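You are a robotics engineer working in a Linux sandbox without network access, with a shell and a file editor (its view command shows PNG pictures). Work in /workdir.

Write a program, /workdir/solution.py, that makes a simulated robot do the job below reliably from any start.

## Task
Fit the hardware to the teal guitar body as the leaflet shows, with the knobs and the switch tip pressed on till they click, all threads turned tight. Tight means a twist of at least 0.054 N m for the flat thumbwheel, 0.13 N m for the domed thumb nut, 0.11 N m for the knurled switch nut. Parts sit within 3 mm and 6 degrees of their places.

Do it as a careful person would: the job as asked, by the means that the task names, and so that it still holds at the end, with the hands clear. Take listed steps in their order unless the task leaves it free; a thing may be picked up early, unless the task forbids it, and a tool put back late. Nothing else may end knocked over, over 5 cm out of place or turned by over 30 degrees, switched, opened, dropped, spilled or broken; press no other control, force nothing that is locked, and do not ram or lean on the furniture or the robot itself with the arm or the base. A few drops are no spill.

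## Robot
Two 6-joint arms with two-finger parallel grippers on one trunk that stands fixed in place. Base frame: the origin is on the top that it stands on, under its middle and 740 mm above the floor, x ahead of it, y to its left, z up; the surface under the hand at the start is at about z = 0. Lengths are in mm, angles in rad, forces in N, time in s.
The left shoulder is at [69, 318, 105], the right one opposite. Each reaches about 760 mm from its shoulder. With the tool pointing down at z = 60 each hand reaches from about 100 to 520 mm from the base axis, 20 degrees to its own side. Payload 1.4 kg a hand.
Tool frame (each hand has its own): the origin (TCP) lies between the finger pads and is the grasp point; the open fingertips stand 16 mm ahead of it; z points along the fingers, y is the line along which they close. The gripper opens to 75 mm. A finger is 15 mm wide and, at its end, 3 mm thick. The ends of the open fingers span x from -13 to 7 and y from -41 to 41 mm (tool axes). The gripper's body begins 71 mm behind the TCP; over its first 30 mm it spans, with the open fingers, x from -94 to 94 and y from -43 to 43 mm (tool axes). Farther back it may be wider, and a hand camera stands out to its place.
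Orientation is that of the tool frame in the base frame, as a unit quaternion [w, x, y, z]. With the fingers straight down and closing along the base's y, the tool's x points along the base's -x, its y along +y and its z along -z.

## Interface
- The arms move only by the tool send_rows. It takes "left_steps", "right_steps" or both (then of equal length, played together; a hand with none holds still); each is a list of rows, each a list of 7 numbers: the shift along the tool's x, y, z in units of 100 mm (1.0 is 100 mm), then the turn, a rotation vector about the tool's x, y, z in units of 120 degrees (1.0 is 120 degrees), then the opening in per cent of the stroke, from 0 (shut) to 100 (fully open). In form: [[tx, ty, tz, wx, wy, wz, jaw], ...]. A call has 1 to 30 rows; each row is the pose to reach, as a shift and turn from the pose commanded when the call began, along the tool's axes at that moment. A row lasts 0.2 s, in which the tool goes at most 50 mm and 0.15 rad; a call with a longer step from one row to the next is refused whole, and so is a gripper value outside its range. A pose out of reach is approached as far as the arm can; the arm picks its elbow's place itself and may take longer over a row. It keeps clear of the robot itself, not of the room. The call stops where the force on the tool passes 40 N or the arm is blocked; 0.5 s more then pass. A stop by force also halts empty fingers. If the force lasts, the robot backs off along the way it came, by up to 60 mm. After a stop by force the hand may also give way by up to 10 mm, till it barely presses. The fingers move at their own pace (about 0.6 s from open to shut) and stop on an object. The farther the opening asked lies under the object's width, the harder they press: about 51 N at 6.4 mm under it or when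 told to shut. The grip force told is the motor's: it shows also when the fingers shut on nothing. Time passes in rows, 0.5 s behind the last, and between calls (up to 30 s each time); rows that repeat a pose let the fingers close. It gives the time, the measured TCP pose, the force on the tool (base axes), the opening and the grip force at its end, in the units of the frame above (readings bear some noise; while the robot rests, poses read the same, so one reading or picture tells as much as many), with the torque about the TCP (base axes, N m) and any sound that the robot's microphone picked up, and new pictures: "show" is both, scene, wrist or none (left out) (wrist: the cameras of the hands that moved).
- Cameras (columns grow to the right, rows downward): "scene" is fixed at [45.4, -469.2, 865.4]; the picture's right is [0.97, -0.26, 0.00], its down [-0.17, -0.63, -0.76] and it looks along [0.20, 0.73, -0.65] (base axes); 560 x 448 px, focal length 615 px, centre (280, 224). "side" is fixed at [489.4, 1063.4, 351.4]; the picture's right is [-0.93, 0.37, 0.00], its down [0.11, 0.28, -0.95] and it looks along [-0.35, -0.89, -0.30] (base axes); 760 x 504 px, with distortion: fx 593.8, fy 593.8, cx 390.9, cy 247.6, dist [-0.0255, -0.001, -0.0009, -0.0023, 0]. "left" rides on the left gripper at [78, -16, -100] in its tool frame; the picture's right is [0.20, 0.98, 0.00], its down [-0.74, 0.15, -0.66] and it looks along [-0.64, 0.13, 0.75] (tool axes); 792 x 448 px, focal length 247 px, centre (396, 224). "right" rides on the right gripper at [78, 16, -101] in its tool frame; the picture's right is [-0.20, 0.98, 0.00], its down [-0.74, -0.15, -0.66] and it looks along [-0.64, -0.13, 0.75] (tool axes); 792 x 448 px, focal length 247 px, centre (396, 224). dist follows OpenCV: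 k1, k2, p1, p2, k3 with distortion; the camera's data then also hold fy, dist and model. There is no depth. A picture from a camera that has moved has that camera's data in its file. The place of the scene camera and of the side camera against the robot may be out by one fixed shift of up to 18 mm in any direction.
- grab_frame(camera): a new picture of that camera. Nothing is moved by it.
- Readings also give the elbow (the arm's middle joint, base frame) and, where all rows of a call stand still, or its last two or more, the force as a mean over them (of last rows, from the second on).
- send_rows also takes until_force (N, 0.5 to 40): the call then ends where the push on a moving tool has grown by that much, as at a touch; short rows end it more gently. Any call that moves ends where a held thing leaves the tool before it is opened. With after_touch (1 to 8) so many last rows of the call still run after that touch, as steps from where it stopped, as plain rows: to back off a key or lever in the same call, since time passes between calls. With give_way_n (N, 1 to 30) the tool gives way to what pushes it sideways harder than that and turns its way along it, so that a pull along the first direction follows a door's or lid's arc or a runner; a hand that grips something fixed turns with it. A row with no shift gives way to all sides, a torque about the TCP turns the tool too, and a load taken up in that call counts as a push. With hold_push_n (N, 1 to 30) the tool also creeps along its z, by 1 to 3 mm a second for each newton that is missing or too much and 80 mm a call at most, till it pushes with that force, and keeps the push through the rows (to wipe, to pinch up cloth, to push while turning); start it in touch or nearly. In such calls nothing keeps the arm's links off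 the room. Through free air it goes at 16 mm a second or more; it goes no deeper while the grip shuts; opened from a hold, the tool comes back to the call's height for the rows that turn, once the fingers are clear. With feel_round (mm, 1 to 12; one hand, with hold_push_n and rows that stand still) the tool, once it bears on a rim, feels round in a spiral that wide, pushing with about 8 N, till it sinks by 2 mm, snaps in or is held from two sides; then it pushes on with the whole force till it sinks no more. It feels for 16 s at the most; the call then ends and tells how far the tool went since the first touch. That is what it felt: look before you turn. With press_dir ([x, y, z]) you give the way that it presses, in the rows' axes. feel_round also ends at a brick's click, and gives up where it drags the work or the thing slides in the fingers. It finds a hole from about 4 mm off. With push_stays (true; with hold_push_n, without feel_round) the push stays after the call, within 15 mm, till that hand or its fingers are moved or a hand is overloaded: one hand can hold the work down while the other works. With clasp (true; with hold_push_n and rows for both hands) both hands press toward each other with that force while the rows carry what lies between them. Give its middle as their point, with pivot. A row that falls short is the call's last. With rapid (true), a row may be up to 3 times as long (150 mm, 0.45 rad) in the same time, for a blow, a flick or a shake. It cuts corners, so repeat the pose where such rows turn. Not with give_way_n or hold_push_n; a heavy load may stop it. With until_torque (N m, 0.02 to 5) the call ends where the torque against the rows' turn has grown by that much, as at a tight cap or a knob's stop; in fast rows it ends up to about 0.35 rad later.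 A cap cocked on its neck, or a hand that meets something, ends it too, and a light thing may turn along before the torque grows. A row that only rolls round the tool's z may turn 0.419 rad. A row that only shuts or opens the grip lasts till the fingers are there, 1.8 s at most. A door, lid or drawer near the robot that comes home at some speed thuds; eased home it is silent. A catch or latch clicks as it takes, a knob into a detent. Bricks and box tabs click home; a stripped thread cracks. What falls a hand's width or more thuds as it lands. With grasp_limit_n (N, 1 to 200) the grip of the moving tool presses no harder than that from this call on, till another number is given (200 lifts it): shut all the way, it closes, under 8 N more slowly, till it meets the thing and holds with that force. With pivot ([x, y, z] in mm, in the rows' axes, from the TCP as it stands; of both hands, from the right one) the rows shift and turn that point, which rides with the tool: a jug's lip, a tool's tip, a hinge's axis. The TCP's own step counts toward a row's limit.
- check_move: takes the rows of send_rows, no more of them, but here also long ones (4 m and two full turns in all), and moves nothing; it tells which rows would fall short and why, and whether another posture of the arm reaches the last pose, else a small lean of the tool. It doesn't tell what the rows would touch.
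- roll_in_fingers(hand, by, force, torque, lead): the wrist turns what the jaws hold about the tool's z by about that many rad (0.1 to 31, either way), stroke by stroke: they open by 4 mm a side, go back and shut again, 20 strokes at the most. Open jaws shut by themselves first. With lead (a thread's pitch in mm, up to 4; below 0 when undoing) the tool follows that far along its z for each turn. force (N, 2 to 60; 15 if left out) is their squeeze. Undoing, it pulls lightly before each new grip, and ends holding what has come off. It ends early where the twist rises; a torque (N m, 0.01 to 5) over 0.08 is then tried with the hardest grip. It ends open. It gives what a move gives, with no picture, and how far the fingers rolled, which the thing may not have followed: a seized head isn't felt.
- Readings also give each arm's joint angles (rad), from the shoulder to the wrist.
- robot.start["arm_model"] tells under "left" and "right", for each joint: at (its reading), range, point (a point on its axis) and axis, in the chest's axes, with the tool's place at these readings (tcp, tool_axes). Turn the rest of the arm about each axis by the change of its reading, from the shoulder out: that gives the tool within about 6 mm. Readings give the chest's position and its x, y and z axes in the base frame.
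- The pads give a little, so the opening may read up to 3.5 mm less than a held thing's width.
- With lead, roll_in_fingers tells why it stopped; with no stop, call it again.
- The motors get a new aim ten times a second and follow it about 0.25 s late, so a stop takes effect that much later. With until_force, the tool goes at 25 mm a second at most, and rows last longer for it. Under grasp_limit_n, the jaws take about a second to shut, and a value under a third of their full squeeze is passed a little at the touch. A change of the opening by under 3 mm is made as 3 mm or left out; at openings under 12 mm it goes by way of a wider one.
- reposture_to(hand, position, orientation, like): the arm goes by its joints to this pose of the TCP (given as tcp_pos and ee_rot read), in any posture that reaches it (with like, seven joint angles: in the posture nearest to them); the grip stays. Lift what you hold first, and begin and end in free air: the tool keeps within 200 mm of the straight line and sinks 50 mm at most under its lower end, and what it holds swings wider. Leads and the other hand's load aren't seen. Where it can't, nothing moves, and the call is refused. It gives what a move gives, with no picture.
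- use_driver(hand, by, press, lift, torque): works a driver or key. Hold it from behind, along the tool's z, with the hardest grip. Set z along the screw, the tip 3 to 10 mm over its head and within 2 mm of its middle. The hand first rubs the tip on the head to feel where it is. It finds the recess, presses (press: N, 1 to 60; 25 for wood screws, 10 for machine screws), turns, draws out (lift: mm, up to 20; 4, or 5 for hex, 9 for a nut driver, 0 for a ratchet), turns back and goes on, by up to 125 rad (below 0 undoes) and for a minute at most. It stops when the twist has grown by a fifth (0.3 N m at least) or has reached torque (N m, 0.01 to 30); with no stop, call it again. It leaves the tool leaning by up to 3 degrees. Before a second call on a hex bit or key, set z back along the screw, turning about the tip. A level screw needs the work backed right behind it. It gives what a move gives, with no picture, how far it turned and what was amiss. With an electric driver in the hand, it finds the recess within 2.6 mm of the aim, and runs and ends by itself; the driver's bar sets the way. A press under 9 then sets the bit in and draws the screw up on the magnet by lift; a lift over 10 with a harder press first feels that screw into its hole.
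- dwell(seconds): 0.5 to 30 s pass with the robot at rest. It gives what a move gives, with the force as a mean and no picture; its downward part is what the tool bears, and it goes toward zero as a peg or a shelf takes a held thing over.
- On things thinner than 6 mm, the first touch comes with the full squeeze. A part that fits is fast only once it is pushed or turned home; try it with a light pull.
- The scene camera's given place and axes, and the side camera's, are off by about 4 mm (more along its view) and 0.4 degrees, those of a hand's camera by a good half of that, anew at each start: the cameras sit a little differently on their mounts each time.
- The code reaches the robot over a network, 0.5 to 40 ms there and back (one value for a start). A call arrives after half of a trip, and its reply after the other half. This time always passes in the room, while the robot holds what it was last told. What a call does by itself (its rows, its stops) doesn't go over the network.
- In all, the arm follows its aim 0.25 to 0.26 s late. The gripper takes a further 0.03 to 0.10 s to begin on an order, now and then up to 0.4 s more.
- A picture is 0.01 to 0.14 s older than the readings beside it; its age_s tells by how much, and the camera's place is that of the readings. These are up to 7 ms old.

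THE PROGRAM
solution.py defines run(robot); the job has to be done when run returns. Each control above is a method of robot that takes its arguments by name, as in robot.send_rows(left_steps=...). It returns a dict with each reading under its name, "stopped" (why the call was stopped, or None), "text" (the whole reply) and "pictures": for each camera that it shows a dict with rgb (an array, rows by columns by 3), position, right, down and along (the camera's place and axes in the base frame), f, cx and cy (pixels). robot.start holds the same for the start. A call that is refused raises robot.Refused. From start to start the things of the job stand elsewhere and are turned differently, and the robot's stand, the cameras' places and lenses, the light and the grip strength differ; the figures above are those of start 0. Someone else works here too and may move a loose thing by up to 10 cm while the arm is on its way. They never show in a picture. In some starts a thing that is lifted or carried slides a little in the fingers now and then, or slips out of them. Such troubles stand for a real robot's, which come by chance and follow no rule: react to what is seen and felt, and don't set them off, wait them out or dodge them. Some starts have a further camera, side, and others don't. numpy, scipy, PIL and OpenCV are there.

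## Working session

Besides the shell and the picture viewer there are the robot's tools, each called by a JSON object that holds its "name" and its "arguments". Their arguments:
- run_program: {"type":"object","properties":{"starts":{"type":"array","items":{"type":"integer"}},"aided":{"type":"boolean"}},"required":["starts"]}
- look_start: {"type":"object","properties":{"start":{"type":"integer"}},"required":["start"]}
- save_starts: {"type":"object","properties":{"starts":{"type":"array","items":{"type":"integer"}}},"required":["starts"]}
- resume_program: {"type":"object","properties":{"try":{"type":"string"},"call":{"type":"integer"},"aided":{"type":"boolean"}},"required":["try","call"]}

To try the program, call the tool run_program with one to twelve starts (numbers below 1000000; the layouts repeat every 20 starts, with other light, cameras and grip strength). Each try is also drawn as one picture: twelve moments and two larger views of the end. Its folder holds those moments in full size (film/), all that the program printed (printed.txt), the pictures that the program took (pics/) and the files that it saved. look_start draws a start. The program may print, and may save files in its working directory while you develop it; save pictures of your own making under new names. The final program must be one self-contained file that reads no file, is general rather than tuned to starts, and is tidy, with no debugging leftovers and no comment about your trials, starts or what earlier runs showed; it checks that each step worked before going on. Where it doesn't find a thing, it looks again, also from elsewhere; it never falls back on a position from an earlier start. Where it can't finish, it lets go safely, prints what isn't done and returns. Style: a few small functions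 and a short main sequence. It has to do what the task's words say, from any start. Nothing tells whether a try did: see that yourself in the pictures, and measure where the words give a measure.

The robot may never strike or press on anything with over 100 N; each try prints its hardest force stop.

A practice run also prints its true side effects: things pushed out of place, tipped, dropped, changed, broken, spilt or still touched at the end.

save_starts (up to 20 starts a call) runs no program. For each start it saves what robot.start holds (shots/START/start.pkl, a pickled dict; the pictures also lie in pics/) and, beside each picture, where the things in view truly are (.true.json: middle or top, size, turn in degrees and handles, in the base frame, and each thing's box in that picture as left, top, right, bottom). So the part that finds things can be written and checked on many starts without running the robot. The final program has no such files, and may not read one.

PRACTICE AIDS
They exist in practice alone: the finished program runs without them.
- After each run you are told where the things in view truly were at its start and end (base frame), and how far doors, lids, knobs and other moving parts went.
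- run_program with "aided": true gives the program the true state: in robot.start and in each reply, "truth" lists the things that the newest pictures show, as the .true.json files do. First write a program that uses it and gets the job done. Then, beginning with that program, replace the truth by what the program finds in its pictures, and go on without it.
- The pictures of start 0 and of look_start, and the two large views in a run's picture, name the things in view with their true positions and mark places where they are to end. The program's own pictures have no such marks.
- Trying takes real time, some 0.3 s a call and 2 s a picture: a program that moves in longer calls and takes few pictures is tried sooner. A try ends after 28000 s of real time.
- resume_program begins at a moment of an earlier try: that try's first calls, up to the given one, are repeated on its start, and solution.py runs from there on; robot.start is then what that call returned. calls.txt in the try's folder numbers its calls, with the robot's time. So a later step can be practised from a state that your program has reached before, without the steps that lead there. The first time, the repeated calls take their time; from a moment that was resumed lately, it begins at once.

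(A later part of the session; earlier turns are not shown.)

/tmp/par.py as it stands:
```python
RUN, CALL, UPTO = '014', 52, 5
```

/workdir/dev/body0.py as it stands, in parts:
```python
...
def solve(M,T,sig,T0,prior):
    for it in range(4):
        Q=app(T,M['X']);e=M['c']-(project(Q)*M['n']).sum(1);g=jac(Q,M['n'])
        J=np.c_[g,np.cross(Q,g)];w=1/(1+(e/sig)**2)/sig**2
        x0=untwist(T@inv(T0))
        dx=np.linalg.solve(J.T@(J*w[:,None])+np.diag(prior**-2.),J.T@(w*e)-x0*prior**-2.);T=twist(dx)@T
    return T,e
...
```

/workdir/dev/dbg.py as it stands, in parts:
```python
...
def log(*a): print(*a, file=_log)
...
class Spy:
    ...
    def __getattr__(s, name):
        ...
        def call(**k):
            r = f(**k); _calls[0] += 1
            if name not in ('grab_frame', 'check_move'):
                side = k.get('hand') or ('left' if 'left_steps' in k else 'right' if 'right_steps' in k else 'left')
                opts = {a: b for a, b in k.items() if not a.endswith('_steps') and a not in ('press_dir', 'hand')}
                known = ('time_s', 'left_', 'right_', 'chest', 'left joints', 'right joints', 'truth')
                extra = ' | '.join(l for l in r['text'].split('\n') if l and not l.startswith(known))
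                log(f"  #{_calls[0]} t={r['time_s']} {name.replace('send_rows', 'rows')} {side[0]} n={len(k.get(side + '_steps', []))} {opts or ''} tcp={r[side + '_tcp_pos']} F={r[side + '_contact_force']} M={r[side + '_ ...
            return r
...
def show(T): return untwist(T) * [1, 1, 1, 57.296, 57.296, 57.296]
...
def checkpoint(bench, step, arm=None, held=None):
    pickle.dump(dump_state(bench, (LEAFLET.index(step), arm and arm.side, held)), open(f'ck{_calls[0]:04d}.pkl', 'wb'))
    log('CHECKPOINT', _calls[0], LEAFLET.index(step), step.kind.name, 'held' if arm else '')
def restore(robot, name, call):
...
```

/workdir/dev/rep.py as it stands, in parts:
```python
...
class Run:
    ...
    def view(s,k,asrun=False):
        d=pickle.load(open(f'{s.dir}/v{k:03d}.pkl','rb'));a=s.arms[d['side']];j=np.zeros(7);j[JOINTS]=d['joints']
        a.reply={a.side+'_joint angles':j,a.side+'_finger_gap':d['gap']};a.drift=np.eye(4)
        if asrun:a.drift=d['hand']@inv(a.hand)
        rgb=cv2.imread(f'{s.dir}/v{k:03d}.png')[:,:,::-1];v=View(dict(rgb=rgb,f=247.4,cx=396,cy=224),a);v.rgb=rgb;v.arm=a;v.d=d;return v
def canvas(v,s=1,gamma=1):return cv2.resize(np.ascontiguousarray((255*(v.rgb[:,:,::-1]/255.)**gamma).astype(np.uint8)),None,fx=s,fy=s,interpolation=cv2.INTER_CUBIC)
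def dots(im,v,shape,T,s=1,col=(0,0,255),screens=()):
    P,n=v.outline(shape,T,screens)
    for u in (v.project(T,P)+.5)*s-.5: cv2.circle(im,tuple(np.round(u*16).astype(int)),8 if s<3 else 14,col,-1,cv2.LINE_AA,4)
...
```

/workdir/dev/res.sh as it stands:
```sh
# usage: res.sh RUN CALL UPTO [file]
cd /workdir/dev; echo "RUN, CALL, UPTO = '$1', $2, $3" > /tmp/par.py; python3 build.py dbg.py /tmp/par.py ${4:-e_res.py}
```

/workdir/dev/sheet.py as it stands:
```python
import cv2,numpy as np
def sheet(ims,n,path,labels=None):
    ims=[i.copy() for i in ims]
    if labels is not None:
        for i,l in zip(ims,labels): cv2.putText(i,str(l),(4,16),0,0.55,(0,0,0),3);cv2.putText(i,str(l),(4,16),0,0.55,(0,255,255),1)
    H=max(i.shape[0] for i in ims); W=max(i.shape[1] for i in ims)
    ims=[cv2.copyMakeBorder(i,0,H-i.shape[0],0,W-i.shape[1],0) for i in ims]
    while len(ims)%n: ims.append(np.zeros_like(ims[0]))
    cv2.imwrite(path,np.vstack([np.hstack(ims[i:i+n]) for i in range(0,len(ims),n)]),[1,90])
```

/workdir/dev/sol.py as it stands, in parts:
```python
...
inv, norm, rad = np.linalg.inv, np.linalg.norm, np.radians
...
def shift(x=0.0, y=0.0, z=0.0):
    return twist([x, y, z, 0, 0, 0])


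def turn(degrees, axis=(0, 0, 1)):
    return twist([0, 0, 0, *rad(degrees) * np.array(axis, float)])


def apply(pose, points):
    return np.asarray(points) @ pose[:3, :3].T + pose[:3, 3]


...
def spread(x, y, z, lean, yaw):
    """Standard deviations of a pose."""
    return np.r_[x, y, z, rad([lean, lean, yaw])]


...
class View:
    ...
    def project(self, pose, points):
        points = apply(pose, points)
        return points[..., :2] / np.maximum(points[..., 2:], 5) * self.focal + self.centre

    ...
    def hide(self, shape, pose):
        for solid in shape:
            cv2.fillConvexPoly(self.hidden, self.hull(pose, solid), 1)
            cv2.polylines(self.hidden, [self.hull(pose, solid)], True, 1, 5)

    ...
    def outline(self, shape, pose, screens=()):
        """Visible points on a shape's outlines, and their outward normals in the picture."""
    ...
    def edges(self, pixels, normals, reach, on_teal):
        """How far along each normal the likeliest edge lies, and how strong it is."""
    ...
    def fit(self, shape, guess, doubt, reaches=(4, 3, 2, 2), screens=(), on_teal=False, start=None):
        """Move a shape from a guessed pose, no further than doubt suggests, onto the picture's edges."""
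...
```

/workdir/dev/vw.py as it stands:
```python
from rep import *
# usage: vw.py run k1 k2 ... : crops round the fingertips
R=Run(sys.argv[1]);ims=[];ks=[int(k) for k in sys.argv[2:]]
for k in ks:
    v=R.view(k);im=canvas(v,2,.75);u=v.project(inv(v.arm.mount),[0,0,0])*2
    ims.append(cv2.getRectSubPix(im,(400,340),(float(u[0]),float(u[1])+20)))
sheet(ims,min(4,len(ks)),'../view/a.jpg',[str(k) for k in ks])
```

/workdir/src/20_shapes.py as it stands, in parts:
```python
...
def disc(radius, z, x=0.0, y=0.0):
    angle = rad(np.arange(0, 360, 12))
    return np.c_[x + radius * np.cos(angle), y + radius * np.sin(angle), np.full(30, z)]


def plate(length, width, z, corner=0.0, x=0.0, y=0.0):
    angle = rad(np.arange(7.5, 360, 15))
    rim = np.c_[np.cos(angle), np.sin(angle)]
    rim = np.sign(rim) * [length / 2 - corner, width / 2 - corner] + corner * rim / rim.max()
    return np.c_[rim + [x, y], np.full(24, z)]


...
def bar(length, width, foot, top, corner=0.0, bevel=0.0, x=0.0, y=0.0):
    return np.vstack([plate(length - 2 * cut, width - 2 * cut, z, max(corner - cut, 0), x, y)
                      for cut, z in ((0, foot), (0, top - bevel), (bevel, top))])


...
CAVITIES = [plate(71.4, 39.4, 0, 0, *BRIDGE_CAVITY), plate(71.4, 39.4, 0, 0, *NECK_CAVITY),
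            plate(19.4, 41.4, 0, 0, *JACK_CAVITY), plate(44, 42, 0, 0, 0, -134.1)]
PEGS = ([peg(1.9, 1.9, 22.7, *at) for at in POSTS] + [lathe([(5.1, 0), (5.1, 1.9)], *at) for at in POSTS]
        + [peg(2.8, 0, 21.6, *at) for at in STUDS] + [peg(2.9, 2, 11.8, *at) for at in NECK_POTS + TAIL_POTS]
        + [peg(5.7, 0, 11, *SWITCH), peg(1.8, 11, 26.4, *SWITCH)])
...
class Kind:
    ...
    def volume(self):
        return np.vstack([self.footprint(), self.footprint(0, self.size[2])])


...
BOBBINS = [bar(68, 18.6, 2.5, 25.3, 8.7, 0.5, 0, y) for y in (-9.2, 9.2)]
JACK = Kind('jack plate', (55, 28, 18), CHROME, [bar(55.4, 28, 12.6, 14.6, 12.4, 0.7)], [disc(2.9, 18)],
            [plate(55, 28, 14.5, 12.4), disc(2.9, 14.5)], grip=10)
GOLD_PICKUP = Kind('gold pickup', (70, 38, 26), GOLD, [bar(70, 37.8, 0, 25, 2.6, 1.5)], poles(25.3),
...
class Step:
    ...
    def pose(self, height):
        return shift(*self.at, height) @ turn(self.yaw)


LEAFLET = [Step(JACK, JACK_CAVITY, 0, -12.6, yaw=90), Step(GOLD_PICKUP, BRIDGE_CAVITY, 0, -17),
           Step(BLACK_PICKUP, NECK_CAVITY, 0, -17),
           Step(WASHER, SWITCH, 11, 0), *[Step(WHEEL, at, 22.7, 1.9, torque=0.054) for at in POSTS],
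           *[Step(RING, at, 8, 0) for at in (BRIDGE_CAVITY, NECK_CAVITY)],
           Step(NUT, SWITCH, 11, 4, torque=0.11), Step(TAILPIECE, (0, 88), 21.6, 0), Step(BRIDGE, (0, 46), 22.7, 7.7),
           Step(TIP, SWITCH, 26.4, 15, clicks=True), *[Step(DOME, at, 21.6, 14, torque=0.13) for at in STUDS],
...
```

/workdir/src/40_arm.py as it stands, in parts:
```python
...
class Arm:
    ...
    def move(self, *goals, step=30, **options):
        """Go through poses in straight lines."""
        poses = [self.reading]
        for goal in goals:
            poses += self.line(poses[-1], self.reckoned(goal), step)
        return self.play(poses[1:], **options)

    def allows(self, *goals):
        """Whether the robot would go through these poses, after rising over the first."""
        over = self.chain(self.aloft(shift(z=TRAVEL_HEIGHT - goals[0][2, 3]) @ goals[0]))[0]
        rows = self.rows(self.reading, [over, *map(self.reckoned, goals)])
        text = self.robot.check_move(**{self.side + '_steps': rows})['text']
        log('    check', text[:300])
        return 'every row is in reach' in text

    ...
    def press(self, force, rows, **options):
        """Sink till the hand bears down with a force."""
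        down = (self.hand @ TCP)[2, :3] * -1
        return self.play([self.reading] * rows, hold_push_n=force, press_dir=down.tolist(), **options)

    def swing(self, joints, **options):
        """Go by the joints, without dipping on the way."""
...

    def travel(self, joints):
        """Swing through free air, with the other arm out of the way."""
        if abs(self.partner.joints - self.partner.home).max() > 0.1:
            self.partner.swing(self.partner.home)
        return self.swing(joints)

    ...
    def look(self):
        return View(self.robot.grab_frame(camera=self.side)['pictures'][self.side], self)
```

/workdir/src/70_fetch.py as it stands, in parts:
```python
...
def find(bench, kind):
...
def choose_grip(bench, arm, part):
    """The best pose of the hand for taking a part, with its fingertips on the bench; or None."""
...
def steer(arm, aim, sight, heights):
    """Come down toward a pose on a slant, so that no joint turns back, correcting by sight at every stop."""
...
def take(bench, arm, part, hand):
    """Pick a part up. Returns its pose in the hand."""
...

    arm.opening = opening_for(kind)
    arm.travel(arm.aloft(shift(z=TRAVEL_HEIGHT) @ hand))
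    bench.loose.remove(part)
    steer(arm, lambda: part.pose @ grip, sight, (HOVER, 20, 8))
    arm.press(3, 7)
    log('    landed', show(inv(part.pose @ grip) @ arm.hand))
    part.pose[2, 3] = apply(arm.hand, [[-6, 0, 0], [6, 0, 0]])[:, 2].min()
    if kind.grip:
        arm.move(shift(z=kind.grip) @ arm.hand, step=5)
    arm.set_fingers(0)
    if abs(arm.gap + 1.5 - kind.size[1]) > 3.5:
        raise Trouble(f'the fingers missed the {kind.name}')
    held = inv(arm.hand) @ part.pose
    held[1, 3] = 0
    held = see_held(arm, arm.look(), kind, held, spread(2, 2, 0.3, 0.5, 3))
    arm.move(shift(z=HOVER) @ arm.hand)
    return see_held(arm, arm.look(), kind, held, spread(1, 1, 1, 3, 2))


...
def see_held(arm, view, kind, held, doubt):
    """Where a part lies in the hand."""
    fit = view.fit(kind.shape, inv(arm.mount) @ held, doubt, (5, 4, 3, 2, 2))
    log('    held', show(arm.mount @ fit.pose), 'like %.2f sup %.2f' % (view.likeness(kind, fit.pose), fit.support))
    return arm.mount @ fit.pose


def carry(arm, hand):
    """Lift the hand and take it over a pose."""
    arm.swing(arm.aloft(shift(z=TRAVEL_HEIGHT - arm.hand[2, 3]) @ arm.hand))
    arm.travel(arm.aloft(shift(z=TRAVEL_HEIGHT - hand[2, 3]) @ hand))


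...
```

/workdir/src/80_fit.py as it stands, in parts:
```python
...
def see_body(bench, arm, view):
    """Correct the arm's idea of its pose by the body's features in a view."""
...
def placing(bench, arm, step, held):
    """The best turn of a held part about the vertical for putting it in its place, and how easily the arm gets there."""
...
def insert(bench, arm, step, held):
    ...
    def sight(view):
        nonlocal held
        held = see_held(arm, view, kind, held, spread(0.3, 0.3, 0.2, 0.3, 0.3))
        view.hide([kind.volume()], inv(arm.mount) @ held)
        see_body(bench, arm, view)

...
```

```bash
cd /workdir && sed -i "s/ tcp={r\[side + '_tcp_pos'\]} F={r\[side + '_contact_force'\]} M={r\[side + '_wrist_torque'\]} gap={r\[side + '_finger_gap'\]} g={r\[side + '_grasp_force'\]} / z={r[side + '_tcp_pos'][2]} Fz={r[side + '_contact_force'][2]} gap={r[side + '_finger_gap']} /" dev/dbg.py; cat > dev/lg.sh <<'E'
# compact log: lg.sh RUN
sed -E 's/tcp=\[[^,]*,[^,]*, ([^]]*)\]/z=\1/; s/F=\[[^,]*,[^,]*, ([^]]*)\]/Fz=\1/; s/ M=\[[^]]*\]//; s/ g=[0-9.]*//; s/ +/ /g' /workdir/runs/$1*/log.txt | grep -v 'check every' | awk '/^ \[view/{printf "%s", $0; next} {print}' | cut -c1-${2:-260}
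E
bash dev/lg.sh 015 | awk '!/rows [lr] n=[0-9]+ z=.*gap=[0-9.]+ $/'
```

```text
CHECKPOINT 52 0 jack plate 
 [view 1] part [443.14 417.95 -4.23 -0.03 0.02 114.64] like 0.87
 off [-3.34 -2.06 2.71 -0.04 -0.12 0.34]
 [view 2] part [443.36 416.5 -4.82 0.02 0.01 114.47] like 0.53
 off [-3.35 0.62 1.47 0.19 -0.17 0.28]
 [view 3] part [444.16 415.07 -3.55 -0.17 0.13 114.05] like 0.79
 off [-0.53 -0.48 -0.72 0.16 -0.05 0.25]
 #61 t=89.7 rows l n=7 {'hold_push_n': 3} z=15.1 Fz=4.8 gap=42.1 
 landed [-0.69 -0.36 2.93 0.06 0.04 0.25]
 [view 4] held [ -0.04 -0.21 -4. -0.2 -0.43 176.32] like 0.59 sup 0.50
 [view 5] held [ -0.37 0.36 -6.09 4.22 -1.22 176.97] like 0.67 sup 0.81
 ease 0.35613774763027384 0
 [view 6] held [ -0.46 0.41 -6.12 4.08 -1.22 177.01] like 0.80 sup 0.73
 body [-0.09 -0.26 -1.19 0.2 0.35 -0.14] edges 363 sup 0.73
 [view 7] held [ -0.45 0.31 -6.14 4. -1.26 177.1 ] like 0.88 sup 0.71
 body [ 0.15 -0.02 0.1 -0.1 -0.05 0.01] edges 362 sup 0.73
 off [ 0.73 0.22 1.07 0.38 -0.25 0.16]
 [view 8] held [ -0.48 0.09 -6.15 3.89 -1.37 177.23] like 0.86 sup 0.80
 body [ 0.3 0.78 0.49 0.06 -0.17 0.05] edges 371 sup 0.74
 off [-0.4 1.65 0.33 0.18 -0.3 0.12]
 [view 9] held [ -0.54 -0.04 -6.14 3.75 -1.46 177.35] like 0.81 sup 0.71
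 body [-1.62 1.23 -0.42 -0.11 0.07 0.3 ] edges 401 sup 0.78
 off [-1.36 1.32 -2.43 -0.39 0.25 0.34]
 #77 t=105.6 rows l n=8 {'hold_push_n': 6} z=66.2 Fz=6.6 gap=26.3 
 at [-0.19 -1.76 -1.24 -0.23 0.49 0.38]
 #78 t=107.8 rows l n=8 {'hold_push_n': 6} z=66.0 Fz=6.1 gap=26.3 
 at [-0.07 -1.91 -1.33 -0.34 0.55 0.38]
 #79 t=124.5 rows l n=8 {'hold_push_n': 6, 'feel_round': 4} z=65.7 Fz=6.9 gap=26.3 the left tool went since the first touch: [0.5, 0.5, 0.0]
 at [ 0.99 -3.96 -1.81 -0.67 1.02 0.89]
 #80 t=126.7 rows l n=8 {'hold_push_n': 6} z=65.8 Fz=6.7 gap=26.3 
 [view 10] held [ -0.61 -0.09 -6.15 3.63 -1.57 177.45] like 0.89 sup 0.72
 body [ 1.54 -1.15 1.15 0.15 -0.08 -0.35] edges 407 sup 0.77
 at [ 0.36 -2.36 -0.99 -0.75 1.03 0.25]
CHECKPOINT 81 0 jack plate held
 [view 11] body [ 0.1 0.96 -0.76 0.21 0.1 0.15] edges 273 sup 0.67
 sits [-0.45 -2.05 -8.93 0.39 -0.53 0.39] like 0.82
CHECKPOINT 85 1 gold pickup 
 [view 12] part [304.69 316.37 -1.22 0.43 -0.35 82.36] like 0.92
 off [-0.05 -1.09 1.94 0.17 0.08 0.49]
 [view 13] part [305.01 314.52 -1.03 0.5 -0.34 82.07] like 0.92
 off [ 3.09 -0.13 -0.04 -0.09 0.1 0.27]
 [view 14] part [305.11 314.66 -0.81 0.63 -0.46 82.22] like 0.92
 off [ 0.38 0.53 -0.57 -0.15 0.08 0.17]
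 #94 t=142.5 rows l n=7 {'hold_push_n': 3} z=16.4 Fz=3.0 gap=52.2 
 landed [ 0.36 0.24 -0.27 -0.01 0.01 0.06]
 [view 15] held [ 0.68 -0.1 -10.79 0.08 -1.01 0.08] like 0.92 sup 0.88
 [view 16] held [ 0.94 0.16 -11.01 0.6 -1.41 0.26] like 0.92 sup 0.89
 ease 0.2278908580391068 0
 [view 17] held [ 0.87 0.14 -10.91 0.55 -1.3 0.25] like 0.93 sup 0.88
 body [ 1.26 1.19 0.31 -0.14 -0.1 0.09] edges 477 sup 0.79
 [view 18] held [ 0.79 0.14 -10.81 0.51 -1.26 0.22] like 0.93 sup 0.89
 body [-0.49 0.14 -0.09 0.02 0.04 -0.09] edges 483 sup 0.78
 off [-0.98 -1.25 2.35 -0.41 -0.03 -0.14]
 [view 19] held [ 0.71 0.13 -10.73 0.51 -1.21 0.25] like 0.93 sup 0.91
 body [ 0.09 0.09 0.1 -0.02 0.05 0.02] edges 502 sup 0.77
 off [-0.28 0.9 1.49 -0.18 0.03 -0.03]
 [view 20] held [ 0.65 0.12 -10.67 0.52 -1.16 0.27] like 0.93 sup 0.91
 body [ 1.07 0.87 0.52 -0.08 -0.08 0.13] edges 517 sup 0.77
 off [ 0.69 0.67 0.29 -0.17 0.1 0.18]
 #110 t=158.2 rows l n=8 {'hold_push_n': 6} z=61.7 Fz=4.2 gap=37.4 
 at [ 1.19 0.25 -10.06 -0.26 -0.04 0.18]
 #111 t=160.3 rows l n=8 {'hold_push_n': 6} z=61.4 Fz=7.5 gap=37.4 
 [view 21] held [ 0.59 0.15 -10.56 0.61 -1.2 0.29] like 0.83 sup 0.84
 body [-0.37 -0.07 0.41 -0.02 0.02 0.01] edges 527 sup 0.76
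 at [ 0.59 0.33 -10. -0.33 -0.25 0.21]
CHECKPOINT 112 1 gold pickup held
 [view 22] body [ 1.5 1.5 0.62 -0.15 -0.12 0.15] edges 351 sup 0.77
 sits [ -0.67 0.21 -11.73 0.19 0.48 0.09] like 0.86
CHECKPOINT 116 2 black pickup 
 [view 23] part [229.39 326.05 -0.75 0.4 -0.16 55.8 ] like 0.85
 off [ 1.4 -0.17 1. 0.03 -0.61 0.13]
 [view 24] part [229.16 324.3 -0.72 0.58 -0.14 55.48] like 0.86
 off [ 0.91 0.91 -0.49 -0.16 0.01 0.39]
 [view 25] part [229.59 324.25 -0.34 0.58 -0.23 55.51] like 0.85
 off [-0.71 0.69 -0.54 0.13 0.58 -0.21]
 #125 t=173.6 rows l n=7 {'hold_push_n': 3} z=17.0 Fz=4.3 gap=52.6 
 landed [ 0.11 -0.66 0.15 -0.03 0.19 -0.04]
 [view 26] held [ 1.92 0.15 -11.72 0.63 -1.01 0.1 ] like 0.83 sup 0.80
 [view 27] held [ 2.28 0.39 -12.06 1.27 -1.24 0.38] like 0.82 sup 0.78
 ease 0.10442167990472417 0
 [view 28] held [ 2.37 0.27 -12.04 1.34 -1.18 0.51] like 0.82 sup 0.71
 body [ 1.19 1.91 -0.63 0.08 -0.05 -0.08] edges 315 sup 0.77
 [view 29] held [ 2.43 0.26 -12.09 1.36 -1.09 0.49] like 0.83 sup 0.73
 body [-0.88 -1.48 0.29 -0.2 -0.06 -0.13] edges 327 sup 0.76
 off [ 1.19 -1.58 6.11 -0.64 -0.34 -0.03]
 [view 30] held [ 2.6 0.31 -12.2 1.39 -1.03 0.51] like 0.82 sup 0.69
 body [ 2.04 1.54 -0.1 -0.1 -0.01 0.35] edges 343 sup 0.75
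 off [ 1.55 1.45 -0.42 0.13 0.2 0.19]
 [view 31] held [ 2.76 0.3 -12.35 1.39 -1.1 0.51] like 0.82 sup 0.71
 body [-0.46 0.48 -0.79 0.27 0.06 -0.07] edges 320 sup 0.72
 off [ 1.04 1.14 -3.49 0.17 0.11 0.29]
 #141 t=188.7 rows l n=8 {'hold_push_n': 6} z=63.7 Fz=3.3 gap=37.4 
 at [ 0.95 -0.06 -12.35 -0.25 -0.34 0.22]
 #142 t=190.9 rows l n=8 {'hold_push_n': 6} z=63.6 Fz=5.8 gap=37.4 
 [view 32] held [ 2.65 0.35 -12.33 1.4 -1.15 0.51] like 0.70 sup 0.66
 body [ 0.18 0.58 1.11 -0.03 0.01 0.05] edges 321 sup 0.70
 at [ 0.99 0.65 -11.4 -0.48 -0.6 0.27]
CHECKPOINT 143 2 black pickup held
 [view 33] body [ 0.55 1.48 -0.62 0.11 -0.06 -0.09] edges 293 sup 0.68
 sits [ -0.52 0.28 -13.03 -0.37 0.38 -0.12] like 0.74
CHECKPOINT 147 3 washer 
 [view 34] part [271.1 415.42 -1.23 0. 0.02 0.11] like 0.95
 off [-2.19 1.03 1.81 -0.2 -0.13 -0.08]
 [view 35] part [271.06 414.56 -0.53 0.04 -0. 0.11] like 0.94
 off [-0.17 1.62 -0.18 0.03 -0.02 -0.08]
 [view 36] part [270.85 414.34 -0.22 0.06 0.01 0.11] like 0.93
 off [ 0.65 0.71 -0.99 0.03 -0.02 -0.02]
 #156 t=208.2 rows l n=7 {'hold_push_n': 3} z=16.8 Fz=3.4 gap=47.5 
 landed [ 1.3 -0.4 1.31 0.03 -0.19 -0.08]
 [view 37] held [ -1.14 -0.15 0.38 -0.61 0.01 -29.97] like 0.82 sup 0.91
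 [view 38] held [ -1.04 -0.08 0.06 -0.18 0.86 -30.04] like 0.82 sup 0.92
 #164 t=214.8 rows l n=12 z=128.2 Fz=0.8 gap=0.0 stopped in row 9 (left hand): the held thing left the tool; the commanded pose is now the measured one
 #166 t=218.7 rows l n=8 {'hold_push_n': 3} z=21.3 Fz=3.5 gap=0.0 
 check right hand would fall short: row 1, 2, 3 (row 1: the arm would meet the other arm; short by 162.0 mm and 0.541 rad; no clear posture reaches the last pose from here; it does with the tool turned by [-0.14, -0.506, -0.017] rad about the base axes)
 check right hand would fall short: row 1, 2, 3 (row 1: the arm would meet the other arm; short by 155.0 mm and 0.401 rad; no clear posture reaches the last pose from here; it does with the tool turned by [-0.262, -0.454, -0.017] rad about the base axes)
 check right hand would fall short: row 1, 2, 3 (row 1: the arm would meet the other arm; short by 165.0 mm and 0.646 rad; no clear posture reaches the last pose from here; it does with the tool turned by [-0.017, -0.524, -0.017] rad about the base axes)
 check right hand would fall short: row 1, 2, 3 (row 1: the arm would meet the other arm; short by 148.0 mm and 0.297 rad; no clear posture reaches the last pose from here)
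 check right hand would fall short: row 1, 2, 3 (row 1: the arm would meet the other arm; short by 171.0 mm and 0.803 rad; no clear posture reaches the last pose from here; it does with the tool turned by [-0.14, -0.227, -0.017] rad about the base axes)
 check right hand would fall short: row 1, 2, 3 (row 1: the arm would meet the other arm; short by 141.0 mm and 0.175 rad; no clear posture reaches the last pose from here)
 check right hand would fall short: row 1, 2, 3 (row 1: the arm would meet the other arm; short by 176.0 mm and 0.925 rad; no clear posture reaches the last pose from here; it does with the tool turned by [-0.07, -0.244, 0.0] rad about the base axes)
 check right hand would fall short: row 1, 2, 3 (row 1: the arm would meet the other arm; short by 134.0 mm and 0.087 rad; no clear posture reaches the last pose from here)
 check right hand would fall short: row 1, 2, 3 (row 1: the arm would meet the other arm; short by 181.0 mm and 1.065 rad; no clear posture reaches the last pose from here)
 check right hand would fall short: row 1, 2, 3 (row 1: the arm would meet the other arm; short by 128.0 mm and 0.017 rad; no clear posture reaches the last pose from here)
 check right hand would fall short: row 1, 2, 3 (row 1: the arm would meet the other arm; short by 186.0 mm and 1.222 rad; no clear posture reaches the last pose from here; it does with the tool turned by [-0.262, -0.07, -0.017] rad about the base axes)
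 check right hand would fall short: row 1, 2, 3 (row 1: the arm would meet the other arm; short by 122.0 mm and 0.087 rad; no clear posture reaches the last pose from here)
 check right hand would fall short: row 1, 2, 3 (row 1: the arm would meet the other arm; short by 190.0 mm and 1.396 rad; no clear posture reaches the last pose from here; it does with the tool turned by [-0.227, -0.122, -0.017] rad about the base axes)
 check right hand would fall short: row 1, 2, 3 (row 1: the arm would meet the other arm; short by 114.0 mm and 0.157 rad; no clear posture reaches the last pose from here)
 check right hand would fall short: row 1, 2, 3 (row 1: the arm would meet the other arm; short by 194.0 mm and 1.553 rad; no clear posture reaches the last pose from here; it does with the tool turned by [-0.192, -0.175, -0.017] rad about the base axes)
 [view 39]Traceback (most recent call last):
 File "solution.py", line 1073, in run
 fit_part(bench, step)
 ~~~~~~~~^^^^^^^^^^^^^
 File "solution.py", line 983, in fit_part
 hand_over(bench, giver, arm, kind, take(bench, giver, part, choose_grip(bench, giver, part)))
 ~~~~^^^^^^^^^^^^^^^^^^^^^^^^^^^^^^^^^^^^^^^^^^^^^^^^^^^^^
 File "solution.py", line 849, in take
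 steer(arm, lambda: part.pose @ grip, sight, (HOVER, 20, 8))
 ~~~~~^^^^^^^^^^^^^^^^^^^^^^^^^^^^^^^^^^^^^^^^^^^^^^^^^^^^^^
 File "solution.py", line 821, in steer
 sight(arm.look())
 ~~~~~^^^^^^^^^^^^
 File "solution.py", line 837, in sight
 raise Trouble(f'the {kind.name} is no longer where it was')
<run_path>.Trouble: the washer is no longer where it was
```

```bash
cd /workdir/dev && python3 vw.py 015 3 4 5 9 10 11 21 37; grep -E "#(15[0-9]|16[0-4]) " ../runs/015_start0/log.txt | cut -c1-170
```

```text
  #150 t=202.7 rows l n=5  tcp=[264.8, 423.9, 52.4] F=[-1.5, -0.4, 0.4] M=[0.0, 0.03, 0.02] gap=47.5 g=0.1 
  #152 t=204.4 rows l n=5  tcp=[268.9, 420.4, 35.4] F=[0.3, 0.2, 0.9] M=[0.0, 0.01, -0.02] gap=47.5 g=0.1 
  #154 t=206.1 rows l n=5  tcp=[271.9, 416.5, 23.2] F=[-0.3, 1.1, 0.2] M=[-0.03, 0.01, -0.02] gap=47.5 g=0.1 
  #156 t=208.2 rows l n=7 {'hold_push_n': 3} tcp=[272.2, 416.2, 16.8] F=[0.5, 1.7, 3.4] M=[0.02, 0.07, -0.02] gap=47.5 g=0.1 
  #157 t=209.6 rows l n=1  tcp=[271.1, 417.3, 16.4] F=[-0.1, 0.6, 2.6] M=[-0.03, 0.0, -0.01] gap=32.4 g=50.9 
  #159 t=210.7 rows l n=2  tcp=[269.7, 416.5, 49.1] F=[-0.7, -0.5, -1.3] M=[0.03, 0.02, -0.03] gap=32.4 g=50.9 
  #163 t=212.6 rows l n=2  tcp=[268.5, 416.1, 126.1] F=[-0.3, -1.1, -1.6] M=[0.0, 0.02, 0.06] gap=32.4 g=51.2 
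  #164 t=214.8 rows l n=12  tcp=[246.8, 77.8, 128.2] F=[0.5, 0.5, 0.8] M=[0.04, -0.02, -0.05] gap=0.0 g=36.2 stopped in row 9 (left hand): the held thing left the tool; t
```

View /workdir/view/a.jpg

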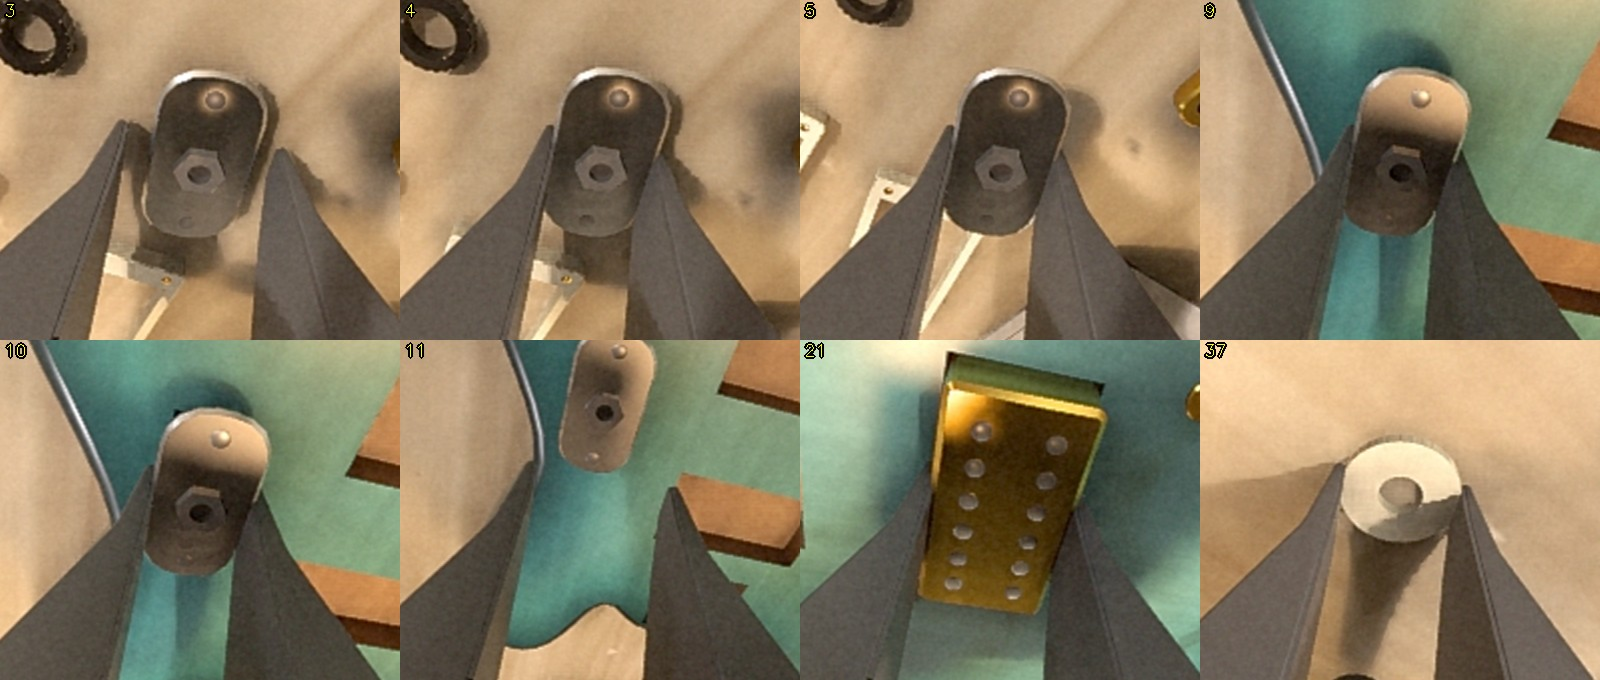

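```bash
cd /workdir/dev && cat > bundle.py <<'E'
from rep import *
from scipy.optimize import least_squares
def body_cam(R,k,screens=(),hide=()):
    v=R.view(k,True)
    for s in hide:v.hide([s],inv(v.camera)@R.body)
    f=v.fit(CAVITIES+PEGS,inv(v.camera)@R.body,spread(4,4,3,1,1),(8,6,4,3,2,2),screens,True);v.T=f.pose;v.f=f;return v
def bundle(views,make,p0,sig,reaches=(5,4,3,2,2)):
    """make(p)-> (shape in reference frame); views have .T"""
    p=np.array(p0,float);p0=p.copy();sig=np.array(sig,float)
    for reach in reaches:
        A=[];b=[];shape=make(p);base=np.vstack(shape);dP=[(np.vstack(make(p+d*.02))-base)/.02 for d in np.eye(len(p))]
        for v in views:
            P,n=v.outline(shape,v.T)
            if len(P)<6:continue
            u=v.project(v.T,P);off,st=v.edges(u,n,reach,False);w=np.sqrt(np.clip(st/.6-.5,0,1)/(1+(4*off/reach)**2))
            d=norm(P[:,None]-base[None],axis=2);i=np.argsort(d,1)[:,:2];ww=1/(np.take_along_axis(d,i,1)+1e-3);ww/=ww.sum(1,keepdims=True)
            J=np.array([((v.project(v.T,P+.05*(D[i]*ww[...,None]).sum(1))-u)*n).sum(1)/.05 for D in dP]).T
            A.append(J*w[:,None]);b.append(off*w)
        A=np.vstack(A);b=np.concatenate(b);H=A.T@A+np.diag(sig**-2);p+=np.linalg.solve(H,A.T@b-(p-p0)/sig**2)
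    return p,np.sqrt(np.diag(inv(H)))
def draw(views,shape,centre,s=4,size=(330,300),cols=4,gamma=.8):
    ims=[]
    for v in views:
        im=canvas(v,s,gamma)
        if shape:dots(im,v,shape,v.T,s)
        ims.append(cv2.getRectSubPix(im,size,tuple(map(float,v.project(v.T,centre)*s))))
    sheet(ims,cols,'../view/a.jpg',[str(i) for i in range(len(ims))])
E
python3 - <<'E'
from bundle import *
R=Run('015');jv=apply(shift(-76,-29)@turn(90),JACK.volume())
V=[body_cam(R,k,[jv]) for k in(11,17,20,22,28,31,33)]
print([(v.f.edges,inv(v.T)[:3,3].round()) for v in V])
def make(p):
    x,y,yaw,z,L,W,c,zh=p;T=shift(x,y)@turn(yaw);return [apply(T,s) for s in(bar(L,W,z-2,z,c,.7),disc(2.9,zh))]
p,s=bundle(V,make,[-76,-29,90.5,12,55.4,28,12.4,16],[3,3,2,4,2,1,2,3],(7,6,5,4,3,2,2));print(p,s)
draw(V,make(p),[-76,-29,8])
E
```

```text
[(272, array([-91.,  53., 176.])), (507, array([-76., -11., 156.])), (534, array([-77., -12., 133.])), (460, array([-81., -15., 188.])), (399, array([-84., -80., 152.])), (447, array([-79., -87., 131.])), (430, array([-88., -81., 179.]))]
[-76.19 -29.64  91.26  14.31  55.04  27.27  12.27  18.05] [0.02 0.03 0.08 0.11 0.11 0.05 0.14 0.19]
```

View /workdir/view/a.jpg

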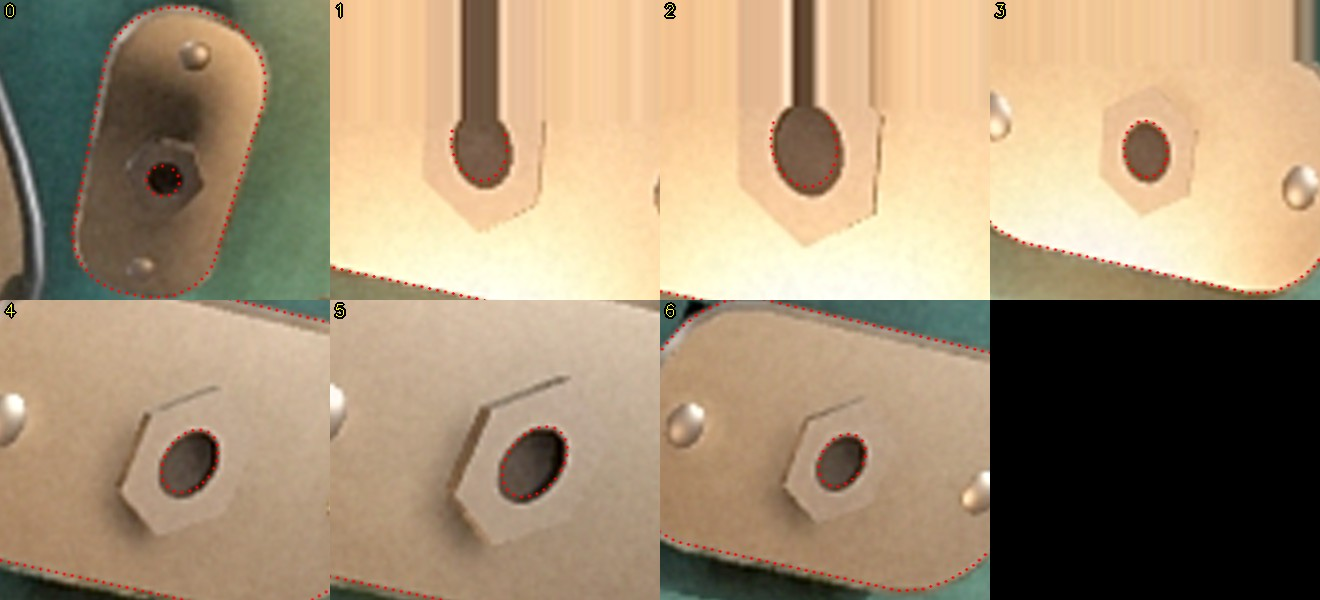

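```bash
cd /workdir && python3 - <<'E'
s=open('src/20_shapes.py').read()
s=s.replace("[bar(55.4, 28, 12.6, 14.6, 12.4, 0.7)], [disc(2.9, 18)]","[bar(55, 27.3, 12.3, 14.3, 12.3, 0.7)], [disc(3.1, 18)]").replace("[plate(55, 28, 14.5, 12.4), disc(2.9, 14.5)]","[plate(55, 27.3, 14.3, 12.3), disc(3, 14.3)]")
open('src/20_shapes.py','w').write(s)
s=open('src/40_arm.py').read()
s=s.replace("""    def travel(self, joints):
        \"\"\"Swing through free air, with the other arm out of the way.\"\"\"
        if abs(self.partner.joints - self.partner.home).max() > 0.1:
            self.partner.swing(self.partner.home)
        return""","""    def park(self):
        if abs(self.joints - self.home).max() > 0.1:
            self.swing(self.home)

    def travel(self, joints):
        \"\"\"Swing through free air, with the other arm out of the way.\"\"\"
        self.partner.park()
        return""")
s=s.replace("        log('    check', text[:300])\n","        if 'every row' not in text: log('    check', text[:110])\n")
s=s.replace("return 'every row is in reach' in text","return 'every row is in reach' in text or 'the other arm' in text")
open('src/40_arm.py','w').write(s)
s=open('src/70_fetch.py').read()
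s=s.replace("""    if kind.grip:
        arm.move(shift(z=kind.grip) @ arm.hand, step=5)
""","""    raised = shift(z=kind.grip) @ arm.hand
    for _ in range(3):
        if raised[2, 3] - arm.hand[2, 3] > 1.2:
            arm.move(raised, step=5)
""")
s=s.replace("return see_held(arm, arm.look(), kind, held, spread(1, 1, 1, 3, 2))","return see_held(arm, arm.look(), kind, held, spread(1, 1, 0.05, 0.05, 1))")
s=s.replace("held, spread(2, 2, 0.3, 0.5, 3))","held, spread(2, 2, 0.05, 0.05, 3))")
open('src/70_fetch.py','w').write(s)
s=open('src/80_fit.py').read()
s=s.replace("spread(0.3, 0.3, 0.2, 0.3, 0.3))","spread(0.3, 0.3, 0.02, 0.02, 0.3))")
open('src/80_fit.py','w').write(s)
E
cat > dev/e_feel.py <<'E'
def run(robot):
    robot = Spy(robot)
    bench, (k, side, held) = restore(robot, RUN, CALL)
    try:
        step = LEAFLET[4]; kind = step.kind; arm = bench.arms[0]
        part = find(bench, kind); held = take(bench, arm, part, choose_grip(bench, arm, part))
        ease, yaw = placing(bench, arm, step, held)
        off = np.zeros(2)
        aim = lambda: bench.body @ shift(*off) @ step.pose(step.entry) @ turn(yaw) @ inv(held)
        def sight(view):
            view.hide([kind.volume()], inv(arm.mount) @ held); see_body(bench, arm, view)
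        at = lambda: log('    AT', show(inv(bench.body @ step.pose(0) @ turn(yaw)) @ arm.hand @ held))
        carry(arm, aim())
        checkpoint(bench, step, arm, held)
        for o, feel in (((0, 0), 3), ((2.5, 0), 4), ((0, 2.5), 4), ((-2.5, 0), 8), ((0, -2.5), 8), ((0, 0), 4)):
            off[:] = o; log('TRIAL', o, feel)
            arm.move(shift(z=22) @ aim()); v = arm.look(); held = see_held(arm, v, kind, held, spread(1, 1, .02, .02, .1)); sight(v)
            steer(arm, aim, sight, (14, 8, 3))
            arm.press(4, 5); sight(arm.look()); at()
            arm.press(8, 5, feel_round=feel); sight(arm.look()); at()
            if o == (0, 0) and feel == 4: break
            arm.move(shift(z=12) @ arm.hand, step=5)
        checkpoint(bench, step, arm, held)
    except Exception: log(traceback.format_exc())
E
bash dev/res.sh 015 147 5 e_feel.py
```

```text
(no output)
```

{"name": "resume_program", "arguments": {"try": "015_start0", "call": 147}}

```text
start 0: the program ran to its end; ended at 364 s after 92 calls; force stops 0; side effects: hw body is still touched; picture: runs/016_start0/film.png
truly, at the start (base frame, mm): open black pickup middle [230.0, 325.0, 13.0], turned -34.0 degrees; cream pickup ring middle [375.0, 330.0, 4.0], turned 0.0 degrees; covered gold pickup middle [306.0, 317.0, 13.0], turned -7.0 degrees; cream pickup ring middle [455.0, 327.0, 4.0], turned 12.0 degrees; saddle bridge middle [495.0, 496.0, 7.0], turned -2.0 degrees; tailpiece middle [549.0, 496.0, 7.0], turned 5.0 degrees; jack plate middle [441.0, 422.0, 9.0], turned -64.0 degrees; cream switch washer middle [271.0, 415.0, 2.0], turned -67.0 degrees; flat thumbwheel middle [151.0, 505.0, 3.0], turned -61.0 degrees; domed thumb nut middle [251.0, 536.0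, 7.0], turned -86.0 degrees; flat thumbwheel middle [210.0, 513.0, 3.0], turned -62.0 degrees; domed thumb nut middle [176.0, 430.0, 7.0], turned -87.0 degrees; black knob middle [294.0, 551.0, 8.0], turned -86.0 degrees; black knob middle [359.0, 473.0, 8.0], turned -71.0 degrees; orange knob middle [288.0, 484.0, 8.0], turned -87.0 degrees; orange knob middle [140.0, 306.0, 8.0], turned -126.0 degrees
truly, at the end (base frame, mm): open black pickup middle [331.0, 5.0, 48.0], turned -89.0 degrees; cream pickup ring middle [375.0, 330.0, 4.0], turned 0.0 degrees; covered gold pickup middle [329.0, 80.0, 48.0], turned -89.0 degrees; cream pickup ring middle [455.0, 327.0, 4.0], turned 12.0 degrees; saddle bridge middle [495.0, 496.0, 7.0], turned -2.0 degrees; tailpiece middle [549.0, 496.0, 7.0], turned 5.0 degrees; jack plate middle [249.0, 48.0, 51.0], turned -87.0 degrees; cream switch washer middle [271.0, 415.0, 2.0], turned -67.0 degrees; flat thumbwheel middle [151.0, 505.0, 3.0], turned -61.0 degrees; domed thumb nut middle [251.0, 536.0, 7.0], turned -86.0 degrees; flat thumbwheel middle [292.0, 126.0, 50.0], turned -66.0 degrees; domed thumb nut middle [176.0, 430.0, 7.0], turned -87.0 degrees; black knob middle [294.0, 551.0, 8.0], turned -86.0 degrees; black knob middle [359.0, 473.0, 8.0], turned -71.0 degrees; orange knob middle [288.0, 484.0, 8.0], turned -87.0 degrees; orange knob middle [140.0, 306.0, 8.0], turned -126.0 degrees
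```

```bash
cd /workdir; cat > dev/lq.sh <<'E'
bash /workdir/dev/lg.sh $1 $2 | awk '!/rows [lr] n=[0-9]+ z=.*gap=[0-9.]+ $/'
E
bash dev/lq.sh 016 | grep -v ' body '
```

```text
 [view 1] part [211.39 514.1 -1.74 -0. 0. -0. ] like 0.83
 off [ 1.55 2.33 3.71 -0.06 -0.06 -0.12]
 [view 2] part [212.22 514.08 -2.52 0.01 0. -0. ] like 0.87
 off [-0.97 1.59 0.4 0.04 -0.24 0.29]
 [view 3] part [212.95 514.49 -1.79 0. -0. -0. ] like 0.68
 off [ 0.11 0.31 0.43 -0.07 -0.18 0.17]
 #156 t=206.3 rows l n=7 {'hold_push_n': 3} z=19.0 Fz=3.3 gap=35.3 
 landed [ 0.23 -0.23 4.33 -0.07 -0.06 0.06]
 [view 4] held [ 0.72 0.16 0.04 -0.1 0.09 -60.01] like 0.37 sup 0.65
 [view 5] held [ 0.59 -0.07 0.04 -0.1 0.09 -60.01] like 0.19 sup 0.51
CHECKPOINT 162 4 thumbwheel held
TRIAL (0, 0) 3
 [view 6] held [ 0.8 0.05 0.04 -0.1 0.09 -60.01] like 0.33 sup 0.51
 off [-0.33 -0.52 2.16 -0.03 -0.26 0.21]
 off [ 1.66 0.62 -0.74 0.04 0.22 -0.13]
 off [ 2.4 -0.28 0.83 -0.09 -0.06 0.5 ]
 #171 t=219.3 rows l n=5 {'hold_push_n': 4} z=83.7 Fz=4.0 gap=19.8 
 AT [ 1.5 1.7 23.78 -0.27 -0.28 0.48]
 #173 t=236.6 rows l n=5 {'hold_push_n': 8, 'feel_round': 3} z=83.3 Fz=9.5 gap=19.8 the left tool went since the first touch: [-0.1, -0.2, 0.0]
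 AT [ 2.25 -0.04 23.67 -4.9 -2.42 -0.66]
TRIAL (2.5, 0) 4
 [view 12] held [ 0.85 0.32 0.04 -0.1 0.09 -60.01] like 0.30 sup 0.53
 off [-0.52 0.11 -0.66 0.27 -0.24 -0.3 ]
 off [ 0.86 0.27 1.04 -0.19 -0.1 -0.16]
 off [ 0.32 -0.69 1.82 -0.22 0.28 0. ]
 #184 t=244.6 rows l n=5 {'hold_push_n': 4} z=83.9 Fz=3.2 gap=19.8 
 AT [ 3.31 -1. 23.78 -0.47 -0.19 0.24]
 #186 t=261.7 rows l n=5 {'hold_push_n': 8, 'feel_round': 4} z=83.3 Fz=8.7 gap=19.8 the left tool went since the first touch: [0.3, 0.1, 0.2]
 AT [ 3.68 -2.43 23.89 -5.33 -0.72 -0.77]
TRIAL (0, 2.5) 4
 [view 18] held [ 0.76 0.35 0.04 -0.1 0.09 -60.01] like 0.28 sup 0.56
 off [-0.27 -0.2 -0.48 0.31 -0.62 -0.5 ]
 off [ 0.06 -0.49 1.35 -0.04 -0.19 -0.02]
 off [ 1.38 0.56 -0.19 -0.17 0.01 0.41]
 #197 t=269.5 rows l n=5 {'hold_push_n': 4} z=73.7 Fz=0.1 gap=19.8 
 AT [ 0.89 3.55 13.42 -0.41 -0.64 0.38]
 #199 t=287.3 rows l n=5 {'hold_push_n': 8, 'feel_round': 4} z=62.7 Fz=9.5 gap=19.8 the left tool went since the first touch: [0.0, 0.1, -1.8]
 AT [ 1.2 3.4 3.06 -1.96 -0.02 0.54]
TRIAL (-2.5, 0) 8
 [view 24] held [ 2.49 1.16 0.04 -0.1 0.09 -60.01] like 0.34 sup 0.53
 off [ 3.11 1.58 -9.61 1.46 -1.53 -0.07]
 off [ 2.74 2.23 -0.38 0.94 -0.44 0.32]
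 off [ 3.24 1.56 3.61 0.32 -0.26 0.01]
 #210 t=295.5 rows l n=5 {'hold_push_n': 4} z=78.5 Fz=-15.9 gap=19.4 
 AT [-5.5 3.21 18.43 0.53 0.3 -0.35]
 #212 t=313.6 rows l n=5 {'hold_push_n': 8, 'feel_round': 8} z=67.9 Fz=-5.7 gap=19.1 the left tool went since the first touch: [0.2, 0.6, 1.6]
 AT [-3.91 5.04 7.91 -2.18 1.26 -1.62]
TRIAL (0, -2.5) 8
 [view 30] held [ 1.43 0.96 0.04 -0.1 0.09 -60.01] like 0.28 sup 0.23
 off [ 2.07 1.31 -3.89 0.82 -0.97 0.07]
 off [ 1.07 1.9 -0.14 0.49 -0.51 0.05]
 off [ 1.32 2.32 0.24 0.34 -0.27 -0.27]
 #223 t=320.9 rows l n=5 {'hold_push_n': 4} z=77.6 Fz=-14.8 gap=19.1 
 AT [-1.59 0.94 14.74 0.47 0.28 -0.93]
 #225 t=338.7 rows l n=5 {'hold_push_n': 8, 'feel_round': 8} z=76.6 Fz=-4.2 gap=3.2 the left tool went since the first touch: [1.4, 7.2, 7.4]
 AT [ 2.56 4.47 12.32 -7.25 2.65 -1.87]
TRIAL (0, 0) 4
 [view 36] held [ 1.5 0.25 0.04 -0.1 0.09 -60.01] like 0.25 sup 0.47
 off [ 2.78 1.2 -3.99 0.81 -1.59 0.17]
 off [ 1.69 0.95 1.13 0.85 -0.28 -0.47]
 off [ 1.52 0.95 0.91 0.56 -0.22 0.07]
 #236 t=346.6 rows l n=5 {'hold_push_n': 4} z=82.2 Fz=-14.4 gap=3.2 
 AT [-2.1 -1.18 18.03 0.48 0.4 0.24]
 #238 t=364.1 rows l n=5 {'hold_push_n': 8, 'feel_round': 4} z=77.7 Fz=-3.9 gap=3.2 the left tool went since the first touch: [-0.4, 0.0, 0.4]
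 AT [-2.08 -1.79 16.61 -0.42 -0.47 -0.72]
CHECKPOINT 239 4 thumbwheel held
```

```bash
cd /workdir/dev && sed -i 's/(400,340)/(300,260)/; s/min(4,len(ks))/min(5,len(ks))/' vw.py && python3 vw.py 016 1 3 4 5 6 10 11 16 22 23; grep -E "#(15[2-9]|17[0-3]) " ../runs/016_start0/log.txt | cut -c1-170
```

```text
  #152 t=202.5 rows l n=5  z=34.5 Fz=0.4 gap=35.3 
  #154 t=204.2 rows l n=5  z=23.1 Fz=-0.1 gap=35.3 
  #156 t=206.3 rows l n=7 {'hold_push_n': 3} z=19.0 Fz=3.3 gap=35.3 
  #157 t=207.6 rows l n=1  z=18.9 Fz=2.6 gap=19.8 
  #159 t=208.7 rows l n=2  z=49.2 Fz=-0.4 gap=19.8 
  #171 t=219.3 rows l n=5 {'hold_push_n': 4} z=83.7 Fz=4.0 gap=19.8 
  #173 t=236.6 rows l n=5 {'hold_push_n': 8, 'feel_round': 3} z=83.3 Fz=9.5 gap=19.8 the left tool went since the first touch: [-0.1, -0.2, 0.0]
```

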